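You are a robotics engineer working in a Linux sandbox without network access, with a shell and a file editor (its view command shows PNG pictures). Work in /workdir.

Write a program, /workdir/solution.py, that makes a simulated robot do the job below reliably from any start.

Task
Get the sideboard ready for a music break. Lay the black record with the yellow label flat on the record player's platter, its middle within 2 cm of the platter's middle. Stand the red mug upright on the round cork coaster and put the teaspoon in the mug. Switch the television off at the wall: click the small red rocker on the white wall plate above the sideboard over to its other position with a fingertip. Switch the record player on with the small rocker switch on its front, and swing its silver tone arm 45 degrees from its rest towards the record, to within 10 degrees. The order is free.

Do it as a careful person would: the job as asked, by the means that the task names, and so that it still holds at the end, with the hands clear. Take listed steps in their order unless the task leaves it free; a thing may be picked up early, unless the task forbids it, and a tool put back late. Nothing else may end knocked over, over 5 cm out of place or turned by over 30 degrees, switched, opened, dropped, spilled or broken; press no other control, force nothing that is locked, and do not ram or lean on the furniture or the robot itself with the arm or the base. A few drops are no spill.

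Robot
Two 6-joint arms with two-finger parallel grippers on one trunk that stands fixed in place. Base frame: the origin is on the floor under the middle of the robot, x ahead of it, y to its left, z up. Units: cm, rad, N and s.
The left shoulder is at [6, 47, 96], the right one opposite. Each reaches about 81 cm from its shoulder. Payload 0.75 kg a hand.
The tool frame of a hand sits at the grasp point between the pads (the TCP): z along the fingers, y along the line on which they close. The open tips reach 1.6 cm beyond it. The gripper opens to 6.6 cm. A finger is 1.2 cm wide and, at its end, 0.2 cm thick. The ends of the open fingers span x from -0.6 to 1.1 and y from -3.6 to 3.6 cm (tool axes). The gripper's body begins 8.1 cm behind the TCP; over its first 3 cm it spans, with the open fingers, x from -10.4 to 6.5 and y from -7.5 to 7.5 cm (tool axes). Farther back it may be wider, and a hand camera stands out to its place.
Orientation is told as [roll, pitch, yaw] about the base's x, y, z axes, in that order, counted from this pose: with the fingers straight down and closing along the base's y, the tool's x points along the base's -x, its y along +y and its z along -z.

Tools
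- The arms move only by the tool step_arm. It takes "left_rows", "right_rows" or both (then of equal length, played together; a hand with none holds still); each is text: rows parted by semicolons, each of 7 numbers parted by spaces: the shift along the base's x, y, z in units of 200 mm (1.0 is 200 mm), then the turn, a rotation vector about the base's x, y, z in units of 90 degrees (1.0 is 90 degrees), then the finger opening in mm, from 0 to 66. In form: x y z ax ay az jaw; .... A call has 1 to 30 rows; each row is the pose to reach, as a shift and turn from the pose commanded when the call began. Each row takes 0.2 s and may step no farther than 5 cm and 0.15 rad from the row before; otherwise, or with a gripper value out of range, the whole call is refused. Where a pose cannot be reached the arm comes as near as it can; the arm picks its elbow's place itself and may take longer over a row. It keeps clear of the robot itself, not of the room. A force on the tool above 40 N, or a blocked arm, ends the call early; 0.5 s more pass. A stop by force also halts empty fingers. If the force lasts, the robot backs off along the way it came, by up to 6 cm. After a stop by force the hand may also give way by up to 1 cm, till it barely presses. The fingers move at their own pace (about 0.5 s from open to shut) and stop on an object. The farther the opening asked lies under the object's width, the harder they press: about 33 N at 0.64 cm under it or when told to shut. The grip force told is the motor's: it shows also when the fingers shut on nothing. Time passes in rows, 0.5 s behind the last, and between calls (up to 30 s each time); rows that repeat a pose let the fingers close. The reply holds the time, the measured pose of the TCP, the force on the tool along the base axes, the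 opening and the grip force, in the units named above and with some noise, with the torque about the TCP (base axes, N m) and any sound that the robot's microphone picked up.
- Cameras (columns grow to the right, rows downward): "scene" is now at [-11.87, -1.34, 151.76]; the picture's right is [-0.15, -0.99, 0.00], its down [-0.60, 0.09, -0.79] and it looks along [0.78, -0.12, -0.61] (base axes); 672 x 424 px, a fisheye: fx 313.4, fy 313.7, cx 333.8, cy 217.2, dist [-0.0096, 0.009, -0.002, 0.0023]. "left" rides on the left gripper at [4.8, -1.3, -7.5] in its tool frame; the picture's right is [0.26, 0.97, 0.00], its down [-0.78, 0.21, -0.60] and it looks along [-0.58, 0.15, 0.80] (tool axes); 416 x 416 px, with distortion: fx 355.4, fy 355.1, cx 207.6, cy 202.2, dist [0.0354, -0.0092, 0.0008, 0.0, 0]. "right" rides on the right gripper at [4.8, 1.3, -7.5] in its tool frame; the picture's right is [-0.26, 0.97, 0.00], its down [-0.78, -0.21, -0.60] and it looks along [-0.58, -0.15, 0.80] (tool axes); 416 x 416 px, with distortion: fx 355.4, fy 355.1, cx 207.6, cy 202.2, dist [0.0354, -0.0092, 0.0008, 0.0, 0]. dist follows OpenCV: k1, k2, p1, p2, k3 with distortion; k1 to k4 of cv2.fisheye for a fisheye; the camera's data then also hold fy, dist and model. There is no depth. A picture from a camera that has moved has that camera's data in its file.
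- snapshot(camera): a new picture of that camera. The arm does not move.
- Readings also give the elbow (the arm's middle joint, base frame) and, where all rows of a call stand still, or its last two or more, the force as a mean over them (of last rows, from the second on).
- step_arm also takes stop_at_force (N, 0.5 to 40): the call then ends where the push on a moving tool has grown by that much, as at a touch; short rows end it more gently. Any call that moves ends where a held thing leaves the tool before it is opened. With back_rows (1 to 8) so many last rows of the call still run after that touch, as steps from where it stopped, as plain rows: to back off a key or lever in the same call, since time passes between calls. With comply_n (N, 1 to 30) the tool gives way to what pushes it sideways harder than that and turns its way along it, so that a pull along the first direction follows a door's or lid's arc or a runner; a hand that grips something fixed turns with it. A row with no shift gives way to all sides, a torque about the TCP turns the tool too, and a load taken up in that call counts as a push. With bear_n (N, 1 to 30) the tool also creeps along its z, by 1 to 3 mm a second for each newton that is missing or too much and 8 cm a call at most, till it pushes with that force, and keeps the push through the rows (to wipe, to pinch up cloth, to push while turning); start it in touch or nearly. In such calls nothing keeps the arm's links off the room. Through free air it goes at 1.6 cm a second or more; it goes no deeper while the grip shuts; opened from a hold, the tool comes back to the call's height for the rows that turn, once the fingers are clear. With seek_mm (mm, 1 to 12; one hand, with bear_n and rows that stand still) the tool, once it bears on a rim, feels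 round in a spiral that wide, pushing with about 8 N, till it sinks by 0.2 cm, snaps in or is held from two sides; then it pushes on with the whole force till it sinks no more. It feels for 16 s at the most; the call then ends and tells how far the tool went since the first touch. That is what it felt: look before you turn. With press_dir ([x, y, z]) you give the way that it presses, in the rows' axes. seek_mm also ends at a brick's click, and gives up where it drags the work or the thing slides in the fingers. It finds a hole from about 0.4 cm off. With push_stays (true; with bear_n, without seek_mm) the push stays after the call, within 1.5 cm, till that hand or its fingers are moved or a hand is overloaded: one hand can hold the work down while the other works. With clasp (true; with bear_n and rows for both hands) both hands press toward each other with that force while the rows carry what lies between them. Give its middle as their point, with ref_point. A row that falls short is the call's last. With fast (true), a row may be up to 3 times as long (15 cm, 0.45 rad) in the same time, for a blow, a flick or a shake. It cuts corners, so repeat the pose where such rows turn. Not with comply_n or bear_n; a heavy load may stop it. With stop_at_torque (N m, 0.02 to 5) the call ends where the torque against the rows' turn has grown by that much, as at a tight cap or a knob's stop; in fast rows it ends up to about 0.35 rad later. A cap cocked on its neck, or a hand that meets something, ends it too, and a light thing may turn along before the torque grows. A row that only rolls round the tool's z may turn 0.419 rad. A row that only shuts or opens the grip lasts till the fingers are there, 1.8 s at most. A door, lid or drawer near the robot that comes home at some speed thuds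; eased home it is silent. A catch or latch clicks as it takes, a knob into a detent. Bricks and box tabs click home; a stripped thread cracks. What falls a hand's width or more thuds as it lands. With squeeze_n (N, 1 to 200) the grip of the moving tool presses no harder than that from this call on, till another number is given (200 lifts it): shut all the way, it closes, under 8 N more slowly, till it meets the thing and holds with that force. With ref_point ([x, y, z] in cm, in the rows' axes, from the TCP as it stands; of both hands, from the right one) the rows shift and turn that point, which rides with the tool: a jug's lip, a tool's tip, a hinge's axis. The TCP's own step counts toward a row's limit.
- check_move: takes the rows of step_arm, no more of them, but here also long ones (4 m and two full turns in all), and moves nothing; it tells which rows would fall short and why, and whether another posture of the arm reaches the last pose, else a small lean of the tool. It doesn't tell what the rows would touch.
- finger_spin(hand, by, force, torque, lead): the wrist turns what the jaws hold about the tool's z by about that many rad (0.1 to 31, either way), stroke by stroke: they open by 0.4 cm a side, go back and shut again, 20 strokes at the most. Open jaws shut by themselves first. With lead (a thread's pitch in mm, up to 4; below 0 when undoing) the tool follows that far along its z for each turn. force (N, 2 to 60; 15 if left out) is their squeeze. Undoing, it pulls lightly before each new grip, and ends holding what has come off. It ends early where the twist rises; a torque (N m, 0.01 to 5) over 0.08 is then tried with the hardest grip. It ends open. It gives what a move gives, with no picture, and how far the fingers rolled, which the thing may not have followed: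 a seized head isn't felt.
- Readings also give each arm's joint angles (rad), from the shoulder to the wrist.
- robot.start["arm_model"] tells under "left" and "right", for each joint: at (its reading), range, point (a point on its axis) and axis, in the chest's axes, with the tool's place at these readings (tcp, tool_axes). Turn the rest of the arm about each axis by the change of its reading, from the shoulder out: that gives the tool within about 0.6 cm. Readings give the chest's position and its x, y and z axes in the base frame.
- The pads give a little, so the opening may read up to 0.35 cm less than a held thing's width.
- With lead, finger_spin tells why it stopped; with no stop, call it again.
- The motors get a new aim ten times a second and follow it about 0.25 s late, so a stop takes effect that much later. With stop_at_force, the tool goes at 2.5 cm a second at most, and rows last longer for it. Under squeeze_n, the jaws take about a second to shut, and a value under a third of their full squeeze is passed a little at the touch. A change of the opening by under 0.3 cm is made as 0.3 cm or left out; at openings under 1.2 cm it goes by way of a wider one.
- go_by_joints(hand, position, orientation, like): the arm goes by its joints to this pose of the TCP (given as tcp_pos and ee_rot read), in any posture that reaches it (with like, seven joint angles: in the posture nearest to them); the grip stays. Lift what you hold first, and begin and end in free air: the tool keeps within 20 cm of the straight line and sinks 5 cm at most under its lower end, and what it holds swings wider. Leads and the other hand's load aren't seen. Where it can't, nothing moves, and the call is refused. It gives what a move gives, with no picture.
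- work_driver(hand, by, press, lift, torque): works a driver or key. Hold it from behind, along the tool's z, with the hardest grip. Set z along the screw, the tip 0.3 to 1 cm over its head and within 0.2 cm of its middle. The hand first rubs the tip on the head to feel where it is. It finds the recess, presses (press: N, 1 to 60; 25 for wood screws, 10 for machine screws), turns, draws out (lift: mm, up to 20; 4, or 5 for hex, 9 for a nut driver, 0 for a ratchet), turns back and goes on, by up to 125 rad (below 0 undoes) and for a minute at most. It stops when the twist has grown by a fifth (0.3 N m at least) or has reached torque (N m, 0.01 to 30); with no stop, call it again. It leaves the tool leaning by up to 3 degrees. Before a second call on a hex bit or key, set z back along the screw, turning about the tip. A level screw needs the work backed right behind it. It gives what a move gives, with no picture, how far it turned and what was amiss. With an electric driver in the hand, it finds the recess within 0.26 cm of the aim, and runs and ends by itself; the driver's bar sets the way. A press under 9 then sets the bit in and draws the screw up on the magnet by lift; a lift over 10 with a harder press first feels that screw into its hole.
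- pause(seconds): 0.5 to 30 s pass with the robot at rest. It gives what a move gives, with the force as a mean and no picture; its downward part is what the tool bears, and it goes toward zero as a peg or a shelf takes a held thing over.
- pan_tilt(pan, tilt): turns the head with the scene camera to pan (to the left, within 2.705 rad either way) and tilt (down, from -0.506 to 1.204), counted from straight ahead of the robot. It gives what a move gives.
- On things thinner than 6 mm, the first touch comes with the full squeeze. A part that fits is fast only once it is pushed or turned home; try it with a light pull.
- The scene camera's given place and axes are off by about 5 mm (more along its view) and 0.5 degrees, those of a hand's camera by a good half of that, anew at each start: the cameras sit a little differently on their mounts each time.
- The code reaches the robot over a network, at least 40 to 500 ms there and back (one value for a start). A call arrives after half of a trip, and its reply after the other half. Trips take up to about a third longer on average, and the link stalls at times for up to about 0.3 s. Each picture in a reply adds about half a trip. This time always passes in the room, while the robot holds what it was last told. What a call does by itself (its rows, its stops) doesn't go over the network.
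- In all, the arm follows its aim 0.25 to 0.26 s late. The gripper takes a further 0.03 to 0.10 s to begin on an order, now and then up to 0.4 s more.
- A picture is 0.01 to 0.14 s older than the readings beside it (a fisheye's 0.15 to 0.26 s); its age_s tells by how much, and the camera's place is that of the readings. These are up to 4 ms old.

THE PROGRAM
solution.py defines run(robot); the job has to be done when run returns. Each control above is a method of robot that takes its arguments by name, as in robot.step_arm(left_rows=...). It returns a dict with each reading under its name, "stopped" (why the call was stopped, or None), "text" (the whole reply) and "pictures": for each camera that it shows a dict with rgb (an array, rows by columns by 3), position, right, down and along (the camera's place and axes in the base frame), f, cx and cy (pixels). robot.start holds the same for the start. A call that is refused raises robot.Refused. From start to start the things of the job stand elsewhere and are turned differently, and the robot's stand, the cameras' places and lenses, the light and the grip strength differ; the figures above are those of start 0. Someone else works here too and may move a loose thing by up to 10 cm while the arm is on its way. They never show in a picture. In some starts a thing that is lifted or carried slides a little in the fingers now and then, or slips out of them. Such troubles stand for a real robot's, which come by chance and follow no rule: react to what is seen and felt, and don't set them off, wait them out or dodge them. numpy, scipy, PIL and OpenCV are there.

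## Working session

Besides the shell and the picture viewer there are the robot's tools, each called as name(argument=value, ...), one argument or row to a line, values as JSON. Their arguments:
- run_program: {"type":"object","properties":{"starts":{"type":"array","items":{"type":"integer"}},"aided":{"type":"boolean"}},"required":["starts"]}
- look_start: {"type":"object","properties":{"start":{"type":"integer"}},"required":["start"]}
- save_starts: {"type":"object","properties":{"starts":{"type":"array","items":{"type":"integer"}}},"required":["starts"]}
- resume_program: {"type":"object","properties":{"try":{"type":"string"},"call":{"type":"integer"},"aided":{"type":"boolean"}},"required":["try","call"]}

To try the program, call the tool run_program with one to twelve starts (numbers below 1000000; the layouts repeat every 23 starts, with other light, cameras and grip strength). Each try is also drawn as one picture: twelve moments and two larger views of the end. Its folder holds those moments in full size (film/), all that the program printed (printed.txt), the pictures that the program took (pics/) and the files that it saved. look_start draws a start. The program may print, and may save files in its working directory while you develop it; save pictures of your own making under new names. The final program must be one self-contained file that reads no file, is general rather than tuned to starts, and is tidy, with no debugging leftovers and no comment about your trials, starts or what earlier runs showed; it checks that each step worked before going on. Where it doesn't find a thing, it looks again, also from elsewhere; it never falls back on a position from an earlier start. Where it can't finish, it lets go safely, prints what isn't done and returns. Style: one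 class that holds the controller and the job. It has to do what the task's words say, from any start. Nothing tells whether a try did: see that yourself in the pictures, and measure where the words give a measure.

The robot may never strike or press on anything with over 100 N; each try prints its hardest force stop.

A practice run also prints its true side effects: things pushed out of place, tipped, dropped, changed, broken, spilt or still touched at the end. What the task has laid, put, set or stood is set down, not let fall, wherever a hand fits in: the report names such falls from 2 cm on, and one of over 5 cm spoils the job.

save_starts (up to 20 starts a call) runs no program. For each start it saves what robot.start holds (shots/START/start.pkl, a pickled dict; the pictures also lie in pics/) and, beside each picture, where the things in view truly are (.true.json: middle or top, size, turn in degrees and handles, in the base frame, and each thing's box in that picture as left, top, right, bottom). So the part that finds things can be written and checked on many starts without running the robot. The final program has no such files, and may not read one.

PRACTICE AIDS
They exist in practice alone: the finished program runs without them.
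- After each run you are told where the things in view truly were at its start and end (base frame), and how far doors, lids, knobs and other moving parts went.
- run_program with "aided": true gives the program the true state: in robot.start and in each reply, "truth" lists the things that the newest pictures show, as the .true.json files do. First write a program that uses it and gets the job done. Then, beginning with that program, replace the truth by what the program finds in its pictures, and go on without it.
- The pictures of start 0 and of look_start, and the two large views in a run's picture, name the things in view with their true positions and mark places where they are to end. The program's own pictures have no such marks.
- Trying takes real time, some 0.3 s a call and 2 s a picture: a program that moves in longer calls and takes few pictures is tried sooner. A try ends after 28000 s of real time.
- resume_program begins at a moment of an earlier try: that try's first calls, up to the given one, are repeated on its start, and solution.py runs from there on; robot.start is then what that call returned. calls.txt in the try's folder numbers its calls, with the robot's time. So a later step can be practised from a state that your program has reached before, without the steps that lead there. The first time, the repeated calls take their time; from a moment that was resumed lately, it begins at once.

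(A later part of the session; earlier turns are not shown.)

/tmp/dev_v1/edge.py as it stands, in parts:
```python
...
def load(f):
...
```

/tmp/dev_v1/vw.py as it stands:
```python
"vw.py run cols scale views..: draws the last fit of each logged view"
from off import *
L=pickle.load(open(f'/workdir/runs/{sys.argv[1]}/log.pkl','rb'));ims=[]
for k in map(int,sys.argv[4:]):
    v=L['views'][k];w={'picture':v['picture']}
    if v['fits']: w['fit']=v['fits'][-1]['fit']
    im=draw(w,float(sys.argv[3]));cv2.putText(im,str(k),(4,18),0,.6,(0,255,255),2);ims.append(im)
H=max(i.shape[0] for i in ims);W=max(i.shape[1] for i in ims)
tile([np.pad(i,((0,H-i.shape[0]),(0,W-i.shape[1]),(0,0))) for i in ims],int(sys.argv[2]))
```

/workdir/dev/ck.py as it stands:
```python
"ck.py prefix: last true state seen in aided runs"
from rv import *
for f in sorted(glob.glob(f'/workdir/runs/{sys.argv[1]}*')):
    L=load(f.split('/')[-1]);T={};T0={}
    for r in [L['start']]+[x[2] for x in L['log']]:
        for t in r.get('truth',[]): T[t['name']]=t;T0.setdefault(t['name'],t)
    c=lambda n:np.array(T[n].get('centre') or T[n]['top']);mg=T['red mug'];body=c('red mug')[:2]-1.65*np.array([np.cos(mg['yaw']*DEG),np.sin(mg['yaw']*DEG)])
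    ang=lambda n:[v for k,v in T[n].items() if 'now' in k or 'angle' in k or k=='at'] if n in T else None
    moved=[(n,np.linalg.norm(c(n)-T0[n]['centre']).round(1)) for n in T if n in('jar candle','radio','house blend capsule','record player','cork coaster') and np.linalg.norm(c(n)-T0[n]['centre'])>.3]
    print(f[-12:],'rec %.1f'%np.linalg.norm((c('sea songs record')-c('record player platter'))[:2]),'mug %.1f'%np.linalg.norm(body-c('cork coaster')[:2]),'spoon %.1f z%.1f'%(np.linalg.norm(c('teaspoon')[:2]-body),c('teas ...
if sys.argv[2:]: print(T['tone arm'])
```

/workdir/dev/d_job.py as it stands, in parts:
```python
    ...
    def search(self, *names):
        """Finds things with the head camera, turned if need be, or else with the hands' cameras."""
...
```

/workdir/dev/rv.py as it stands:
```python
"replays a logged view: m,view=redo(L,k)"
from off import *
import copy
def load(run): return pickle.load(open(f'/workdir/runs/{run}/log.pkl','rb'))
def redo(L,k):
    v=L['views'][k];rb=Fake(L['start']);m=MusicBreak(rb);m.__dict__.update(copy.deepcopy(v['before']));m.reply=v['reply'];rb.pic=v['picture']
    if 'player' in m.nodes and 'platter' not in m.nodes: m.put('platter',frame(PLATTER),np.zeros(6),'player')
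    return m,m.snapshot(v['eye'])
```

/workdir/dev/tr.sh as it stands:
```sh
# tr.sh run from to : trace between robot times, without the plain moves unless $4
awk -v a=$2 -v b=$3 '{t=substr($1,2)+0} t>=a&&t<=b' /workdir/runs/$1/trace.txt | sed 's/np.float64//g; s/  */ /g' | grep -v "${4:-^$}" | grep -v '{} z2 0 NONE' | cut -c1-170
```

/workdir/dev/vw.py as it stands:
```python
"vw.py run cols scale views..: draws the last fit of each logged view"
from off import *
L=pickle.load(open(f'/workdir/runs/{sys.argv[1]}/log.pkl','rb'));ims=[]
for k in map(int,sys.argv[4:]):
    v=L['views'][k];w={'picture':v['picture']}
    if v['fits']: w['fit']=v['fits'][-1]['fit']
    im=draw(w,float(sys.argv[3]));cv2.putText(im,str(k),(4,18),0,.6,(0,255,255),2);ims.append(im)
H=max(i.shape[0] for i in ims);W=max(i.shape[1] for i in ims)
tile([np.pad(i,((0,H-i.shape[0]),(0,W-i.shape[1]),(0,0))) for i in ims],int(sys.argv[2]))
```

run_program(
  starts=[247,250,254,244],
  aided=true,
)

```text
start 247: the program ran to its end; ended at 386 s after 238 calls; force stops 1, the hardest at 40 N; side effects: none; picture: runs/021_start247/film.png
truly, at the start (base frame, cm): sea songs record middle [60.0, -26.0, 78.1], turned 90.0 degrees; record player platter top [52.4, 21.0, 76.4], turned 90.0 degrees; red mug middle [39.8, -32.9, 73.5], turned -42.0 degrees; cork coaster middle [65.1, -12.8, 69.3], turned -151.0 degrees; teaspoon middle [46.5, -16.3, 69.3], turned -128.0 degrees; television fused spur switch middle [75.4, -24.3, 96.8], turned to 12.0 degrees (shut -12.0, open 12.0); record player switch middle [38.9, 5.0, 72.4], turned to -12.0 degrees (shut -12.0, open 12.0); tone arm middle [50.9, 5.0, 77.7], turned to 0.0 degrees (shut 0.0, open 55.0); platter middle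 [52.4, 21.0, 75.8], turned to 0.0 degrees (shut 0.0, open 360.0); record player middle [52.4, 17.0, 72.9], turned -90.0 degrees
truly, at the end (base frame, cm): sea songs record middle [52.5, 21.0, 76.5], turned -17.0 degrees; record player platter top [52.4, 21.0, 76.4], turned -84.0 degrees; red mug middle [64.5, -14.3, 74.1], turned -109.0 degrees; cork coaster middle [65.1, -12.8, 69.3], turned -151.0 degrees; teaspoon middle [66.8, -11.3, 76.3], turned 141.0 degrees; record player switch middle [38.9, 5.0, 72.4], turned to 12.0 degrees (shut -12.0, open 12.0); tone arm middle [54.2, 12.3, 77.7], turned to 47.5 degrees (shut 0.0, open 55.0); television button middle [70.9, -59.0, 110.5], slid to -0.0 (shut 0.0, open 0.2); tuning dial middle [47.4, -60.0, 73.5], turned to 0.0 degrees (shut 0.0, open 270.0); volume dial middle [47.4, -54.0, 73.5], turned to 0.0 degrees (shut 0.0, open 240.0); house blend capsule middle [40.0, -53.0, 70.3], turned 90.0 degrees; radio middle [54.4, -51.0, 85.5], turned -90.0 degrees
truly, parts that move: television fused spur switch turns from -12 (shut) to 12 (open) degrees: 12 at the start, -12 to 12 on the way, -12 at the end; record player switch turns from -12 (shut) to 12 (open) degrees: -12 at the start, -12 to 12 on the way, 12 at the end; tone arm turns from 0 (shut) to 55 (open) degrees: 0 at the start, 0 to 47.5 on the way, 47.5 at the end; platter turns from 0 (shut) to 360 (open) degrees: 0 at the start, -2449.7 to 8.5 on the way, -2449.7 at the end; tuning dial turns from 0 (shut) to 270 (open) degrees: 0 at the start, 0 to 0 on the way, 0 at the end; volume dial turns from 0 (shut) to 240 (open) degrees: 0 at the start, 0 to 0 on the way, 0 at the end; television button slides from 0 (shut) to 2 (open) mm: -0 at the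 start, -0 to -0 on the way, -0 at the end; left games cupboard door turns from 0 (shut) to 95 (open) degrees: 0 at the start, 0 to 0 on the way, 0 at the end
Trouble: the right arm was stopped in row 21 (right hand): the held thing left the tool; the commanded pose is now the measured one
Trouble: the right arm was stopped in row 4 (right hand): the force on the tool passed its limit at 40 N (the readings are from after the stop); the commanded pose is now the measured one

start 250: the program ran to its end; ended at 353 s after 180 calls; force stops 0; side effects: none; picture: runs/021_start250/film.png
truly, at the start (base frame, cm): sea songs record middle [65.0, -31.0, 78.1], turned 90.0 degrees; record player platter top [57.4, 16.0, 76.4], turned 90.0 degrees; red mug middle [45.6, -38.8, 73.5], turned 104.0 degrees; cork coaster middle [59.4, -18.6, 69.3], turned -70.0 degrees; teaspoon middle [44.7, -22.4, 69.3], turned 142.0 degrees; television fused spur switch middle [80.4, -29.3, 96.8], turned to 12.0 degrees (shut -12.0, open 12.0); record player switch middle [43.9, 0.0, 72.4], turned to -12.0 degrees (shut -12.0, open 12.0); tone arm middle [55.9, 0.0, 77.7], turned to 0.0 degrees (shut 0.0, open 55.0); jar candle middle [65.0, -31.0, 73.5], turned 90.0 degrees; radio middle [59.4, -56.0, 85.5], turned -90.0 degrees; platter middle [57.4, 16.0, 75.8], turned to 0.0 degrees (shut 0.0, open 360.0); volume dial middle [52.4, -59.0, 73.5], turned to 0.0 degrees (shut 0.0, open 240.0); house blend capsule middle [45.0, -58.0, 70.3], turned 90.0 degrees
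truly, at the end (base frame, cm): sea songs record middle [57.3, 15.5, 76.5], turned 176.0 degrees; record player platter top [57.4, 16.0, 76.4], turned 106.0 degrees; red mug middle [58.9, -17.2, 74.1], turned 117.0 degrees; cork coaster middle [59.4, -18.6, 69.3], turned -70.0 degrees; teaspoon middle [61.4, -18.4, 76.0], turned 100.0 degrees; record player switch middle [43.9, 0.0, 72.4], turned to 12.0 degrees (shut -12.0, open 12.0); tone arm middle [58.9, 7.1, 77.7], turned to 45.3 degrees (shut 0.0, open 55.0); house blend capsule middle [45.0, -58.0, 70.3], turned 90.0 degrees; volume dial middle [52.4, -59.0, 73.5], turned to 0.0 degrees (shut 0.0, open 240.0); tuning dial middle [52.4, -65.0, 73.5], turned to 0.0 degrees (shut 0.0, open 270.0)
truly, parts that move: television fused spur switch turns from -12 (shut) to 12 (open) degrees: 12 at the start, -12 to 12 on the way, -12 at the end; record player switch turns from -12 (shut) to 12 (open) degrees: -12 at the start, -12 to 12 on the way, 12 at the end; tone arm turns from 0 (shut) to 55 (open) degrees: 0 at the start, 0 to 45.3 on the way, 45.3 at the end; platter turns from 0 (shut) to 360 (open) degrees: 0 at the start, -3261.7 to 0 on the way, -3261.7 at the end; volume dial turns from 0 (shut) to 240 (open) degrees: 0 at the start, 0 to 0 on the way, 0 at the end; tuning dial turns from 0 (shut) to 270 (open) degrees: 0 at the start, 0 to 0 on the way, 0 at the end; left games cupboard door turns from 0 (shut) to 95 (open) degrees: 0 at the start, 0 to 0 on the way, 0 at the end; record drawer slides from 0 (shut) to 300 (open) mm: 0 at the start, 0 to 0 on the way, 0 at the end
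Trouble: the mug is no longer where it was

start 254: the program ran to its end; ended at 390 s after 227 calls; force stops 0; side effects: none; picture: runs/021_start254/film.png
truly, at the start (base frame, cm): sea songs record middle [65.0, -36.0, 78.1], turned 90.0 degrees; record player platter top [57.4, 11.0, 76.4], turned 90.0 degrees; red mug middle [48.8, -35.6, 73.5], turned -68.0 degrees; cork coaster middle [61.9, -19.8, 69.3], turned 51.0 degrees; teaspoon middle [45.6, -20.9, 69.3], turned -75.0 degrees; television fused spur switch middle [80.4, -34.3, 96.8], turned to 12.0 degrees (shut -12.0, open 12.0); record player switch middle [43.9, -5.0, 72.4], turned to -12.0 degrees (shut -12.0, open 12.0); tone arm middle [55.9, -5.0, 77.7], turned to 0.0 degrees (shut 0.0, open 55.0); platter middle [57.4, 11.0, 75.8], turned to 0.0 degrees (shut 0.0, open 360.0); record player middle [57.4, 7.0, 72.9], turned -90.0 degrees
truly, at the end (base frame, cm): sea songs record middle [57.3, 11.0, 76.5], turned -24.0 degrees; record player platter top [57.4, 11.0, 76.4], turned -89.0 degrees; red mug middle [63.4, -20.6, 74.1], turned -32.0 degrees; cork coaster middle [61.9, -19.8, 69.3], turned 51.0 degrees; teaspoon middle [64.0, -19.5, 76.2], turned 97.0 degrees; television fused spur switch middle [80.4, -34.3, 96.8], turned to -12.0 degrees (shut -12.0, open 12.0); tone arm middle [59.2, 2.4, 77.7], turned to 48.0 degrees (shut 0.0, open 55.0); house blend capsule middle [45.0, -63.0, 70.3], turned 90.0 degrees; volume dial middle [52.4, -64.0, 73.5], turned to 0.0 degrees (shut 0.0, open 240.0)
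truly, parts that move: television fused spur switch turns from -12 (shut) to 12 (open) degrees: 12 at the start, -12 to 12 on the way, -12 at the end; record player switch turns from -12 (shut) to 12 (open) degrees: -12 at the start, -12 to 12 on the way, 12 at the end; tone arm turns from 0 (shut) to 55 (open) degrees: 0 at the start, 0 to 48.1 on the way, 48 at the end; platter turns from 0 (shut) to 360 (open) degrees: 0 at the start, -1923.9 to 5.3 on the way, -1923.9 at the end; volume dial turns from 0 (shut) to 240 (open) degrees: 0 at the start, 0 to 0 on the way, 0 at the end; tuning dial turns from 0 (shut) to 270 (open) degrees: 0 at the start, 0 to 0 on the way, 0 at the end; left games cupboard door turns from 0 (shut) to 95 (open) degrees: 0 at the start, 0 to 0 on the way, 0 at the end; record drawer slides from 0 (shut) to 300 (open) mm: 0 at the start, 0 to 0 on the way, 0 at the end
Trouble: the mug is no longer where it was
Trouble: cannot find the spoon

start 244: the program ran to its end; ended at 312 s after 190 calls; force stops 2, the hardest at 40 N; side effects: none; picture: runs/021_start244/film.png
truly, at the start (base frame, cm): sea songs record middle [60.0, -31.0, 78.1], turned 90.0 degrees; record player platter top [52.4, 16.0, 76.4], turned 90.0 degrees; red mug middle [39.6, -43.2, 73.5], turned -21.0 degrees; cork coaster middle [61.7, -17.4, 69.3], turned 122.0 degrees; teaspoon middle [48.1, -16.0, 69.3], turned -174.0 degrees; television fused spur switch middle [75.4, -29.3, 96.8], turned to 12.0 degrees (shut -12.0, open 12.0); record player switch middle [38.9, 0.0, 72.4], turned to -12.0 degrees (shut -12.0, open 12.0); tone arm middle [50.9, 0.0, 77.7], turned to 0.0 degrees (shut 0.0, open 55.0); platter middle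 [52.4, 16.0, 75.8], turned to 0.0 degrees (shut 0.0, open 360.0); record player middle [52.4, 12.0, 72.9], turned -90.0 degrees
truly, at the end (base frame, cm): sea songs record middle [52.4, 14.9, 76.5], turned -168.0 degrees; record player platter top [52.4, 16.0, 76.4], turned 106.0 degrees; red mug middle [63.6, -17.8, 74.1], turned -21.0 degrees; cork coaster middle [61.8, -17.4, 69.3], turned 122.0 degrees; teaspoon middle [63.9, -17.3, 76.1], turned 70.0 degrees; record player switch middle [38.9, 0.0, 72.4], turned to 12.0 degrees (shut -12.0, open 12.0); tone arm middle [53.9, 7.1, 77.7], turned to 45.1 degrees (shut 0.0, open 55.0); television button middle [70.9, -64.0, 110.5], slid to -0.0 (shut 0.0, open 0.2); volume dial middle [47.4, -59.0, 73.5], turned to 0.0 degrees (shut 0.0, open 240.0); tuning dial middle [47.4, -65.0, 73.5], turned to 0.0 degrees (shut 0.0, open 270.0); house blend capsule middle [40.0, -58.0, 70.3], turned 90.0 degrees; radio middle [54.4, -56.0, 85.5], turned -90.0 degrees
truly, parts that move: television fused spur switch turns from -12 (shut) to 12 (open) degrees: 12 at the start, -12 to 12 on the way, -12 at the end; record player switch turns from -12 (shut) to 12 (open) degrees: -12 at the start, -12 to 12 on the way, 12 at the end; tone arm turns from 0 (shut) to 55 (open) degrees: 0 at the start, 0 to 55 on the way, 45.1 at the end; platter turns from 0 (shut) to 360 (open) degrees: 0 at the start, -2226.2 to 14.4 on the way, -2226.2 at the end; volume dial turns from 0 (shut) to 240 (open) degrees: 0 at the start, 0 to 0 on the way, 0 at the end; tuning dial turns from 0 (shut) to 270 (open) degrees: 0 at the start, 0 to 0 on the way, 0 at the end; television button slides from 0 (shut) to 2 (open) mm: -0 at the start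, -0 to -0 on the way, -0 at the end; right games cupboard door turns from 0 (shut) to 95 (open) degrees: 0 at the start, 0 to 0 on the way, 0 at the end
Trouble: the left arm was stopped in row 17 (left hand): the force on the tool passed its limit at 40 N (the readings are from after the stop); the commanded pose is now the measured one
```

```bash
cd /workdir/dev; cp final_v1.py ../solution.py; export OMP_NUM_THREADS=1 OPENBLAS_NUM_THREADS=1; python3 ck.py 021; grep -n 'stopped.*limit\|!!' ../runs/021*/trace.txt | cut -c13-130; cat > jt.py <<'E'
"jt.py run t0 t1 thing: calls with joints and the thing's true state"
import pickle,sys,numpy as np
L=pickle.load(open(f'/workdir/runs/{sys.argv[1]}/log.pkl','rb'))
for n,(c,k,r) in enumerate(L['log'],1):
    if float(sys.argv[2])<=r['t']<=float(sys.argv[3]):
        h=k.get('hand') or('left' if 'left_rows' in k else 'right');T=[t for t in r.get('truth',[]) if t['name']==sys.argv[4]]
        print(n,r['t'],c[:2],h[0],len(k.get(h+'_rows','').split(';')),r[h+'_tcp_pos'],r[h+'_gripper_width'],'F',np.round(r[h+'_ft_force']).astype(int),'q3 %.2f q5 %.2f'%(r[h+'_joint angles'][3],r[h+'_joint angles'][5]),[(t.get('now') or t['centre'],t.get('tilt')) for t in T],(r['stopped'] or '')[:18])
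E
grep '>> pick\|>> set_down' ../runs/021_start247/trace.txt | tr '\n' ' '
```

```text
021_start244 rec 1.1 mug 0.3 spoon 1.8 z76.1 [-12.0] [12.0] [45.1] []
021_start247 rec 0.1 mug 0.1 spoon 2.3 z76.3 [-12.0] [12.0] [47.5] []
021_start250 rec 0.6 mug 0.3 spoon 1.8 z76.0 [-12.0] [12.0] [45.3] []
021_start254 rec 0.1 mug 0.1 spoon 2.0 z76.2 [-12.0] [12.0] [48.0] []
start244/trace.txt:99:[91]   38 step l [52.93  5.15 79.96] jaw 4.0 F [-16.6, 11.4, 1.6] stopped in row 17 (left hand):
start244/trace.txt:100:[91] !! RuntimeError('the left arm was stopped in row 17 (left hand): the force on the tool pas
start244/trace.txt:174:[147]   63 step r [ 58.77 -17.22  80.34] jaw 0.32 F [-29.7, -16.3, -1.8] stopped in row 3 (righ
start247/trace.txt:227:[170] !! RuntimeError('the right arm was stopped in row 21 (right hand): the held thing left th
start247/trace.txt:394:[298]   128 step r [ 73.84 -25.41  97.43] jaw 0.11 F [-4.1, 0.2, 2.7] stopped in row 4 (right h
start247/trace.txt:400:[302] !! RuntimeError('the right arm was stopped in row 4 (right hand): the force on the tool p
start250/trace.txt:107:[105] !! RuntimeError('the mug is no longer where it was')
start254/trace.txt:119:[104] !! RuntimeError('the mug is no longer where it was')
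start254/trace.txt:259:[205] !! RuntimeError('cannot find the spoon')
[35] >> pick record right [49] >> set_down record platter right [106] >> pick mug right [120] >> set_down mug coaster right [150] >> pick spoon right [164] >> set_down spoon mug right [193] >> pick spoon right [211] >> set_down spoon free spot right [235] >> pick spoon right [254] >> set_down spoon mug right 
```

```bash
cd /workdir/dev; export OMP_NUM_THREADS=1 OPENBLAS_NUM_THREADS=1; sh tr.sh 021_start244 60 112 'match'; python3 jt.py 021_start244 75 100 'tone arm'; python3 jt.py 021_start244 60 100 'sea songs record' | cut -d' ' -f1,2,17-
```

```text
[62] 24 step r [46.79 10.9 81.55] jaw 0.08 F [-11.9, -18.0, 8.4] 
[62] glide err [-0.11 0.06 0.2 ] rot 0.4
[64] 25 step r [47.04 11.5 78.38] jaw 0.64 F [-10.3, -14.5, 12.5] 
[64] glide err [0.22 0.72 1.72] rot 2.0
[66] 26 step r [47.06 11.63 78.75] jaw 2.96 F [0.1, -2.0, 0.6] 
[68] 27 step r [47.23 11.4 78.7 ] jaw 2.8 F [7.3, 9.5, 7.0] 
[68] glide err [0.42 0.62 2.04] rot 2.1
[71] 28 step r [42.77 7.76 83.88] jaw 3.04 F [8.5, 15.2, -11.0] 
[71] glide err [ 0.18 -0.14 0.12] rot 0.5
[72] 29 step r [42.72 7.78 83.89] jaw 6.6 F [7.7, 16.2, -11.3] 
[72] >> lay_record
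[72] >> inspect record
[75] 30 go_b r [ 53.6 -42.92 118.15] jaw 6.6 F [13.9, 5.6, 6.0] 
[77] 31 go_b r [ 30.52 -57.45 111.57] jaw 6.6 F [9.5, -3.5, 8.0] 
[78] 32 go_b l [44.5 21.41 95.2 ] jaw 6.6 F [-15.4, 7.5, -1.4] 
[78] view 17 left {'player': 0.96} z2 1 ok
[78] view 17 left {'record': 0.8} z2 3 ok
[78] find 17 record True score 0.97 [52.99 10.98 76.81] 0
[78] >> push_record
[81] 33 go_b l [52.03 2.26 82.83] jaw 6.6 F [-25.3, 18.6, 3.1] 
[81] view 18 left {'player': 1.0, 'record': 0.67} z2 15 ok
[83] 34 step l [52.42 2.07 83.31] jaw 4.0 F [-22.6, 15.0, 2.7] 
[85] 35 step l [52.37 0.16 79.83] jaw 4.04 F [-18.8, 14.7, 18.5] 
[85] glide err [ 0.47 -0.81 2.59] rot 2.5
[86] 36 step l [52.37 0.12 79.79] jaw 4.0 F [23.1, -16.0, 21.3] 
[86] glide err [ 0.46 -0.85 2.55] rot 2.9
[87] 37 step l [52.36 0.22 79.79] jaw 4.0 F [21.2, -15.7, 22.7] 
[87] glide err [ 0.46 -0.76 2.55] rot 2.8
[91] 38 step l [52.93 5.15 79.96] jaw 4.0 F [-16.6, 11.4, 1.6] stopped in row 17 (left hand): the force on the tool passed its limit at 40 N (the readings are from after 
[91] !! RuntimeError('the left arm was stopped in row 17 (left hand): the force on the tool passed its limit at 40 N (the readings are from after the stop); the commanded
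[94] 39 step l [53.25 6.75 87.42] jaw 4.0 F [24.1, -14.7, -6.2] 
[94] glide err [ 0.25 -0.2 0.07] rot 0.8
[95] 40 step l [53.21 6.79 87.39] jaw 6.6 F [19.1, -11.6, -5.7] 
[95] >> lay_record
[95] >> inspect record
[96] 41 go_b l [47.94 12.02 97.18] jaw 6.6 F [20.0, -13.6, 1.0] 
[96] view 19 left {'player': 1.0} z2 0 ok
[96] view 19 left {'record': 0.75} z2 5 ok
[96] find 19 record True score 0.96 [52.85 10.9 77.08] 0
[96] >> push_record
[98] 42 go_b l [51.75 2.22 82.85] jaw 6.6 F [-21.9, 17.1, 3.5] 
[98] view 20 left {'player': 1.0, 'record': 0.58} z2 5 ok
[100] 43 step l [52. 2. 82.92] jaw 4.0 F [0.9, 0.1, 4.0] 
[102] 44 step l [51.79 0.9 77.41] jaw 4.0 F [-18.8, 14.3, 5.9] 
[102] glide err [ 0.09 -0.03 0.17] rot 0.3
[105] 45 step l [52.07 6.51 77.96] jaw 3.96 F [20.3, -17.5, -4.7] 
[105] glide err [-0.4 -0.9 0.72] rot 1.2
[108] 46 step l [52.12 6.39 81.59] jaw 4.0 F [1.5, -1.7, -8.0] 
[108] glide err [-0.2 0.18 -0.65] rot 0.9
[108] 47 step l [52.14 6.38 81.71] jaw 6.6 F [0.9, -1.8, -7.8] 
[108] >> lay_record
[108] >> inspect record
[110] 48 go_b l [52.83 16.98 97.5 ] jaw 6.6 F [19.6, -9.6, -0.3] 
[110] view 21 left {'player': 1.0} z2 0 ok
[110] view 21 left {'record': 0.83} z2 6 ok
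[110] find 21 record True score 0.75 [53.51 14.94 77.12] 0
[110] << lay_record True
[110] >> stand_mug
[110] >> inspect coaster
31 76.6 go r 1 [30.0, -57.18, 111.27] 6.6 F [10 -4  8] q3 2.00 q5 1.30 [([50.9, 0.0, 77.7], None)] 
32 78.5 go l 1 [44.02, 21.27, 94.85] 6.6 F [-15   8  -1] q3 1.57 q5 1.17 [([50.9, 0.0, 77.7], None)] 
33 81.3 go l 1 [51.47, 2.11, 82.69] 6.6 F [-25  19   3] q3 0.82 q5 1.07 [([50.9, 0.0, 77.7], None)] 
34 82.6 st l 1 [51.44, 2.01, 82.77] 4.0 F [-23  15   3] q3 0.82 q5 1.08 [([50.9, 0.0, 77.7], None)] 
35 84.8 st l 8 [51.38, 0.08, 79.29] 4.04 F [-19  15  18] q3 0.78 q5 0.99 [([50.9, 0.0, 77.7], None)] 
36 86.0 st l 3 [51.38, 0.04, 79.25] 4.0 F [ 23 -16  21] q3 0.78 q5 0.99 [([50.9, 0.0, 77.7], None)] 
37 87.2 st l 3 [51.38, 0.13, 79.25] 4.0 F [ 21 -16  23] q3 0.79 q5 0.99 [(0.6, None)] 
38 91.0 st l 18 [52.02, 5.05, 79.39] 4.0 F [-17  11   2] q3 1.02 q5 0.93 [(32.2, None)] stopped in row 17 
39 93.6 st l 10 [52.35, 6.68, 86.86] 4.0 F [ 24 -15  -6] q3 1.05 q5 1.03 [(32.3, None)] 
40 94.6 st l 1 [52.3, 6.72, 86.83] 6.6 F [ 19 -12  -6] q3 1.05 q5 1.03 [(32.3, None)] 
41 96.1 go l 1 [47.2, 12.13, 96.54] 6.6 F [ 20 -14   1] q3 1.22 q5 1.21 [(32.3, None)] 
42 98.2 go l 1 [50.87, 2.09, 82.48] 6.6 F [-22  17   4] q3 0.85 q5 1.06 [(32.3, None)] 
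43 99.5 st l 1 [51.04, 1.92, 82.47] 4.0 F [1 0 4] q3 0.85 q5 1.06 [(32.3, None)] 
24 61.6 1.15 q5 0.52 [([52.1, 15.5, 78.9], 18)] 
25 64.2 q5 0.41 [([52.6, 16.4, 77.2], 6)] 
26 66.4 1.03 q5 0.41 [([52.5, 16.4, 76.9], 3)] 
27 68.0 1.03 q5 0.42 [([52.6, 16.5, 76.9], 3)] 
28 71.2 q3 1.42 q5 0.49 [([48.4, 13.4, 79.3], 19)] 
29 72.2 q3 1.42 q5 0.49 [([48.1, 13.2, 78.4], 13)] 
30 74.8 1.59 q5 0.97 [([51.9, 10.9, 76.5], 0)] 
31 76.6 q5 1.30 [([51.9, 10.9, 76.5], 0)] 
32 78.5 q3 1.57 q5 1.17 [([51.9, 10.9, 76.5], 0)] 
33 81.3 q3 0.82 q5 1.07 [([51.9, 10.9, 76.5], 0)] 
34 82.6 q3 0.82 q5 1.08 [([51.9, 10.9, 76.5], 0)] 
35 84.8 0.78 q5 0.99 [([51.9, 10.9, 76.5], 0)] 
36 86.0 0.78 q5 0.99 [([51.9, 10.9, 76.5], 0)] 
37 87.2 0.79 q5 0.99 [([51.9, 10.9, 76.5], 0)] 
38 91.0 q3 1.02 q5 0.93 [([51.9, 10.9, 76.5], 0)] stopped in row 17 
39 93.6 1.05 q5 1.03 [([51.9, 10.9, 76.5], 0)] 
40 94.6 1.05 q5 1.03 [([51.9, 10.9, 76.5], 0)] 
41 96.1 q3 1.22 q5 1.21 [([51.9, 10.9, 76.5], 0)] 
42 98.2 q3 0.85 q5 1.06 [([51.9, 10.9, 76.5], 0)] 
43 99.5 1.06 [([51.9, 10.9, 76.5], 0)] 
```

```bash
cd /workdir/dev; export OMP_NUM_THREADS=1 OPENBLAS_NUM_THREADS=1; python3 - <<'E'
import re,glob,numpy as np
for p in sorted(glob.glob('/workdir/runs/0[12][178910]_*/trace.txt')):
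    if p[14:17] not in('017','018','019','021'): continue
    s=open(p).read()
    g=re.search(r'>> set_down record(.*?)>> lay_record',s,re.S)
    e=[np.array(x.split(),float) for x in re.findall(r'glide err \[(.*?)\]',g[1])]
    j=re.findall(r'jaw ([\d.]+)',g[1])
    print(p[15:17],p[23:26],'%.1f/%.1f'%(e[-3][2],e[-2][2]),'P'*s.count('>> push_record'),end=' | ')
E
echo; sh tr.sh 021_start247 288 312 'match'; python3 jt.py 021_start247 290 304 'television fused spur switch'; python3 jt.py 021_start247 162 178 teaspoon;  sh tr.sh 021_start254 150 232 'match\|glide\|step\|go_b\|turn\|view'
```

```text
17 118 1.7/-0.1  | 17 202 1.8/0.4  | 17 212 1.3/0.0  | 17 213 1.7/0.3 P | 17 214 1.5/-0.1  | 17 215 1.0/0.2  | 17 216 1.4/0.1  | 17 217 1.6/0.0 P | 17 218 1.6/0.1  | 17 219 1.2/0.4  | 17 220 1.1/-0.1  | 17 232 0.8/0.1  | 18 217 1.4/0.2  | 18 221 1.7/0.3  | 18 222 1.8/-0.0 P | 18 223 1.4/-0.1  | 18 224 1.3/0.0 P | 18 226 1.7/-0.2 P | 18 227 1.3/0.1 P | 18 228 2.0/0.1 P | 18 229 1.7/-0.0 P | 18 230 1.5/0.3  | 18 231 1.4/-0.1 P | 18 234 1.3/0.1  | 19 223 0.7/0.0  | 19 228 1.5/0.1 P | 19 231 1.3/-0.1 P | 19 234 1.7/0.2  | 19 235 1.6/0.1  | 19 236 1.4/0.2  | 19 237 1.1/-0.1  | 19 238 1.3/0.3  | 19 239 1.7/0.2  | 19 240 1.7/0.0  | 19 241 1.1/0.1  | 19 242 1.4/0.2  | 21 244 1.7/2.0 PP | 21 247 1.2/0.4 PP | 21 250 1.2/0.2  | 21 254 1.0/0.1 P | 
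[288] 122 go_b r [ 55.91 -24.42 103.88] jaw 6.59 F [13.9, 10.3, -5.8] 
[290] 123 go_b r [ 68.68 -18.66 95.57] jaw 6.59 F [-21.4, -15.1, 4.9] 
[290] view 56 right {'wall rocker': 0.81} z2 21 ok
[290] << rocker_lean -0.20215150893453027
[290] >> press_rocker wall rocker -1.0
[292] 124 go_b r [ 69.95 -22.26 99.84] jaw 6.59 F [19.0, 13.8, -5.4] 
[294] 125 go_b r [ 70.72 -25.44 100.04] jaw 6.59 F [18.4, 9.3, -6.3] 
[294] view 57 right {'wall rocker': 0.63} z2 4 ok
[295] 126 step r [ 70.54 -25.29 99.83] jaw 0.0 F [12.6, 6.6, -5.5] 
[297] 127 step r [ 72.59 -25.28 97.32] jaw 0.0 F [-18.1, -7.9, 2.7] 
[297] glide err [-0.08 0.06 -0. ] rot 0.3
[298] 128 step r [ 73.84 -25.41 97.43] jaw 0.11 F [-4.1, 0.2, 2.7] stopped in row 4 (right hand): the force on the tool passed its limit at 40 N (the readings are from af
[299] 129 step r [ 72.66 -25.14 96.9 ] jaw 0.0 F [20.9, 8.5, -6.6] 
[299] glide err [-0.01 0.2 -0.43] rot 0.4
[301] 130 step r [ 70.65 -25.49 99.71] jaw 0.0 F [19.1, 7.2, -6.0] 
[301] glide err [-0.09 -0.15 -0.14] rot 0.5
[302] 131 step r [ 70.58 -25.46 99.61] jaw 6.59 F [13.9, 5.9, -6.0] 
[302] !! RuntimeError('the right arm was stopped in row 4 (right hand): the force on the tool passed its limit at 40 N (the readings are from after the stop); the command
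[302] >> rocker_lean wall rocker
[304] 132 go_b r [ 57.31 -29.87 107.87] jaw 6.59 F [14.2, 6.3, -1.0] 
[306] 133 go_b r [ 54.59 -35.45 106.73] jaw 6.59 F [14.2, 3.9, -3.1] 
[308] 134 go_b r [ 68.16 -32.23 98.52] jaw 6.59 F [-14.0, -3.5, 4.4] 
[308] view 58 right {'player': 0.75} z2 1 ok
[308] view 58 right {'wall rocker': 0.8} z2 15 ok
[308] << rocker_lean 0.21886673425497594
[308] >> lay_record
[308] >> inspect record
[312] 135 go_b r [ 58.33 -39.05 103.66] jaw 6.59 F [13.9, 2.7, -5.9] 
124 292.3 go r 1 [69.65, -20.86, 100.14] 6.59 F [19 14 -5] q3 1.25 q5 -0.73 [(12.0, None)] 
125 293.6 go r 1 [70.43, -23.9, 100.14] 6.59 F [18  9 -6] q3 1.32 q5 -0.44 [(12.0, None)] 
126 295.1 st r 1 [70.41, -23.97, 100.0] 0.0 F [13  7 -6] q3 1.32 q5 -0.43 [(12.0, None)] 
127 296.7 st r 5 [72.47, -23.95, 97.5] 0.0 F [-18  -8   3] q3 1.22 q5 -0.43 [(12.0, None)] 
128 298.4 st r 4 [73.73, -24.07, 97.62] 0.11 F [-4  0  3] q3 1.14 q5 -0.41 [(-12.0, None)] stopped in row 4 (
129 299.4 st r 2 [72.54, -23.81, 97.07] 0.0 F [21  8 -7] q3 1.22 q5 -0.43 [(-12.0, None)] 
130 300.8 st r 4 [70.52, -24.17, 99.88] 0.0 F [19  7 -6] q3 1.32 q5 -0.44 [(-12.0, None)] 
131 301.9 st r 1 [70.45, -24.14, 99.78] 6.59 F [14  6 -6] q3 1.32 q5 -0.44 [(-12.0, None)] 
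132 303.8 go r 1 [57.2, -28.66, 108.02] 6.59 F [14  6 -1] q3 1.88 q5 -0.48 [(-12.0, None)] 
75 162.6 st r 1 [43.1, -13.74, 70.61] 1.07 F [-6 -8  5] q3 1.39 q5 1.00 [([46.5, -16.4, 69.4], 0)] 
76 163.9 st r 4 [42.86, -13.55, 73.62] 1.07 F [ 11  14 -11] q3 1.42 q5 1.03 [([46.3, -16.2, 72.4], 1)] 
77 170.2 st r 30 [53.33, -11.75, 80.22] 0.0 F [-12  -9  -2] q3 0.69 q5 1.37 [([52.0, -11.6, 69.3], 0)] stopped in row 21 
78 171.7 st r 1 [53.3, -11.76, 80.26] 2.59 F [-20 -15  -1] q3 0.69 q5 1.38 [([52.0, -11.6, 69.3], 0)] 
79 174.1 st r 9 [53.11, -12.25, 86.99] 2.59 F [ 1  2 -6] q3 0.56 q5 1.57 [([52.0, -11.6, 69.3], 0)] 
80 175.1 st r 1 [53.12, -12.26, 87.37] 6.59 F [-11  -7  -7] q3 0.55 q5 1.58 [([52.0, -11.6, 69.3], 0)] 
[150] 65 pan_ r [ 42.44 -65.22 89.33] jaw 6.58 F [12.8, -2.9, -2.9] 
[152] find 31 spoon True score 0.27 [ 45. -61.5 69. ] -52
[156] find 32 spoon False score 0.13
[156] >> search spoon
[158] 68 pan_ r [ 42.99 -57.83 89.7 ] jaw 6.58 F [-11.6, 3.5, 1.0] 
[160] find 33 spoon True score 0.27 [ 48.5 -66. 69. ] 128
[164] find 34 spoon False score 0.14
[164] >> search spoon
[168] 71 pan_ r [ 40.44 -60.6 87.69] jaw 6.58 F [-3.1, 0.2, 3.7] 
[169] find 35 spoon True score 0.24 [ 64.5 -38. 69. ] 75
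[174] find 36 spoon False score 0.13
[174] >> search spoon
[176] 74 pan_ r [ 55. -37.3 87.89] jaw 6.58 F [-10.1, -4.2, 2.3] 
[179] find 37 spoon True score 0.23 [ 66. -33.5 69. ] -112
[183] find 38 spoon False score 0.18
[183] >> search spoon
[185] 77 pan_ r [ 56.42 -34.18 87.76] jaw 6.58 F [-13.4, -3.6, 1.1] 
[188] find 39 spoon False score 0.00
[190] 79 pan_ r [ 30.87 -56.95 111.45] jaw 6.58 F [7.7, -3.7, 5.0] 
[190] find 40 spoon False score 0.00
[194] 80 pan_ r [ 30.65 -56.83 111.36] jaw 6.58 F [7.1, -2.8, 3.7] 
[194] find 41 spoon False score 0.00
[198] find 42 spoon False score 0.14
[202] find 43 spoon False score 0.12
[205] find 44 spoon False score 0.13
[205] !! RuntimeError('cannot find the spoon')
[205] >> put_spoon_in
[205] >> spoon_shows
[205] >> inspect mug
[209] find 45 mug True score 0.42 [ 62.74 -19.46 69.6 ] 0
[209] << spoon_shows False
[209] >> spoon_shows
[209] >> inspect mug
[211] find 46 mug True score 0.38 [ 62.92 -19.56 69.6 ] 0
[211] << spoon_shows False
[211] >> inspect spoon
[211] >> search spoon
[214] 86 pan_ r [ 56.72 -20.64 97. ] jaw 6.58 F [13.8, 6.0, -2.8] 
[216] find 47 spoon True score 0.28 [ 47.5 -66. 69. ] 120
[220] find 48 spoon False score 0.14
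[220] >> search spoon
[223] 89 pan_ r [ 41.98 -58. 87.67] jaw 6.58 F [1.4, -1.2, 6.0] 
[225] find 49 spoon True score 0.35 [ 46. -20.5 69. ] 15
[229] find 50 spoon True score 0.78 [ 46.39 -20.72 69. ] 15
[229] >> pick spoon right
```

```bash
cd /workdir/dev; export OMP_NUM_THREADS=1 OPENBLAS_NUM_THREADS=1; sh tr.sh 021_start254 0 150 'match\|glide\|step\|go_b\|turn\|view' | grep spoon; sh tr.sh 021_start254 194 206 'match\|glide\|step'; python3 vw.py 021_start254 3 0.68 37 39 49 42 43 44
```

```text
[6] find 1 spoon True score 0.27 [ 48. -66.5 69. ] 120
[142] >> put_spoon_in
[144] >> inspect spoon
[147] find 30 spoon False score 0.17
[147] >> search spoon
[194] 80 pan_ r [ 30.65 -56.83 111.36] jaw 6.58 F [7.1, -2.8, 3.7] 
[194] view 41 scene {'player': 1.0, 'player rocker': 1.0, 'wall rocker': 1.0, 'record': 0.72} z2 2 ok
[194] find 41 spoon False score 0.00
[198] 81 go_b r [ 44.53 -39.01 97.97] jaw 6.58 F [-14.4, -1.4, -2.8] 
[198] view 42 right {'spoon': 0.13} z2 6 NONE
[198] view 42 right {'spoon': 0.0} z2 0 NONE
[198] view 42 right {'spoon': 0.15} z2 1 NONE
[198] find 42 spoon False score 0.14
[202] 82 go_b r [ 51.49 -46.27 101.23] jaw 6.58 F [-22.7, -0.6, -7.0] 
[202] view 43 right {'spoon': 0.15} z2 4 NONE
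[202] view 43 right {'spoon': 0.22} z2 0 NONE
[202] view 43 right {'spoon': 0.0} z2 0 NONE
[202] find 43 spoon False score 0.12
[205] 83 go_b r [ 44.62 -17.66 98.42] jaw 6.58 F [17.9, 14.6, 4.0] 
[205] view 44 right {'player': 0.94, 'player rocker': 1.0, 'record': 0.66} z2 8 ok
[205] view 44 right {'spoon': 0.26} z2 3 NONE
[205] find 44 spoon False score 0.13
[205] !! RuntimeError('cannot find the spoon')
[205] >> put_spoon_in
[205] >> spoon_shows
[205] >> inspect mug
```

View /workdir/dev/s.png

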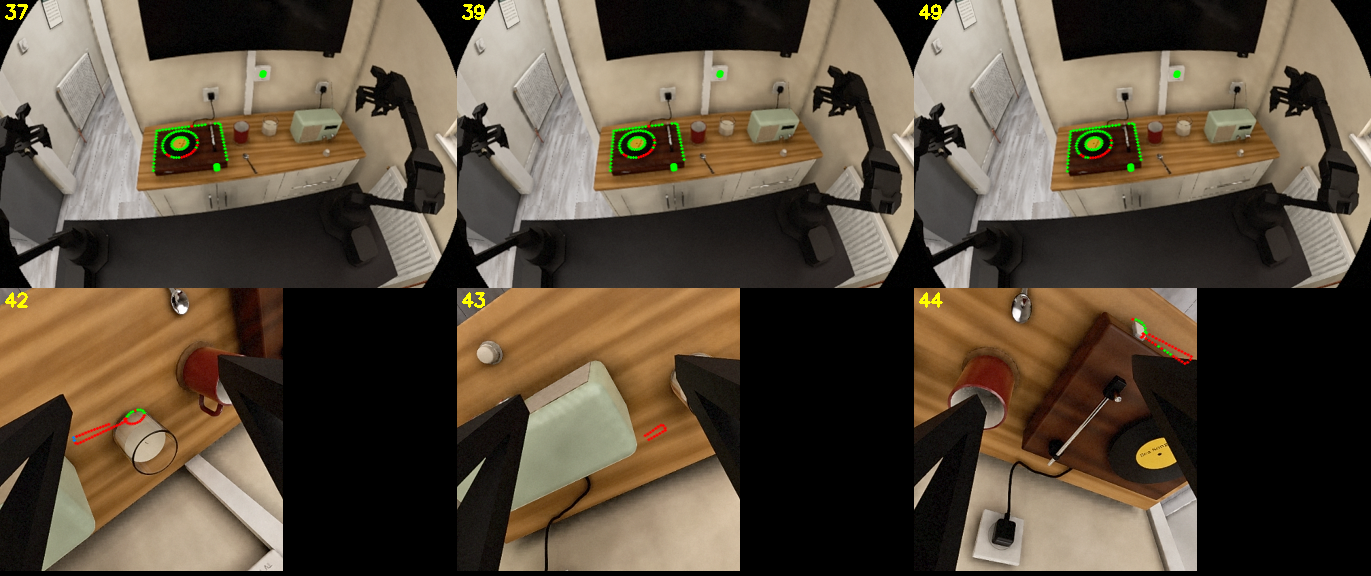

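```bash
cd /workdir; md5sum solution.py dev/final_v1.py; wc -l dev/a_head.py dev/b_model.py dev/c_move.py dev/d_job.py; cat dev/build.sh; cat dev/ed.py
```

```text
e433efcdfa25fe6606ac7687188e2cbf  solution.py
e433efcdfa25fe6606ac7687188e2cbf  dev/final_v1.py
  466 dev/a_head.py
  333 dev/b_model.py
  283 dev/c_move.py
  529 dev/d_job.py
 1611 total
cd /workdir/dev
if [ "$1" = final ]; then
  cat a_head.py b_model.py c_move.py d_job.py tail_final.py | grep -v "view\['fit'\]\|view\['shares'\]\|setdefault('scores'" > ../solution.py
else cat a_head.py b_model.py c_move.py d_job.py tail_${1:-dev}.py > ../solution.py; fi
python -m py_compile ../solution.py
class Ed:
    def __init__(s,p): s.p='/workdir/dev/'+p;s.s=open(s.p).read()
    def __call__(s,a,b):
        assert s.s.count(a)==1,(s.s.count(a),a);s.s=s.s.replace(a,b);open(s.p,'w').write(s.s)
A,B,C,D,T=(Ed(p) for p in('a_head.py','b_model.py','c_move.py','d_job.py','tail_dev.py'))
```

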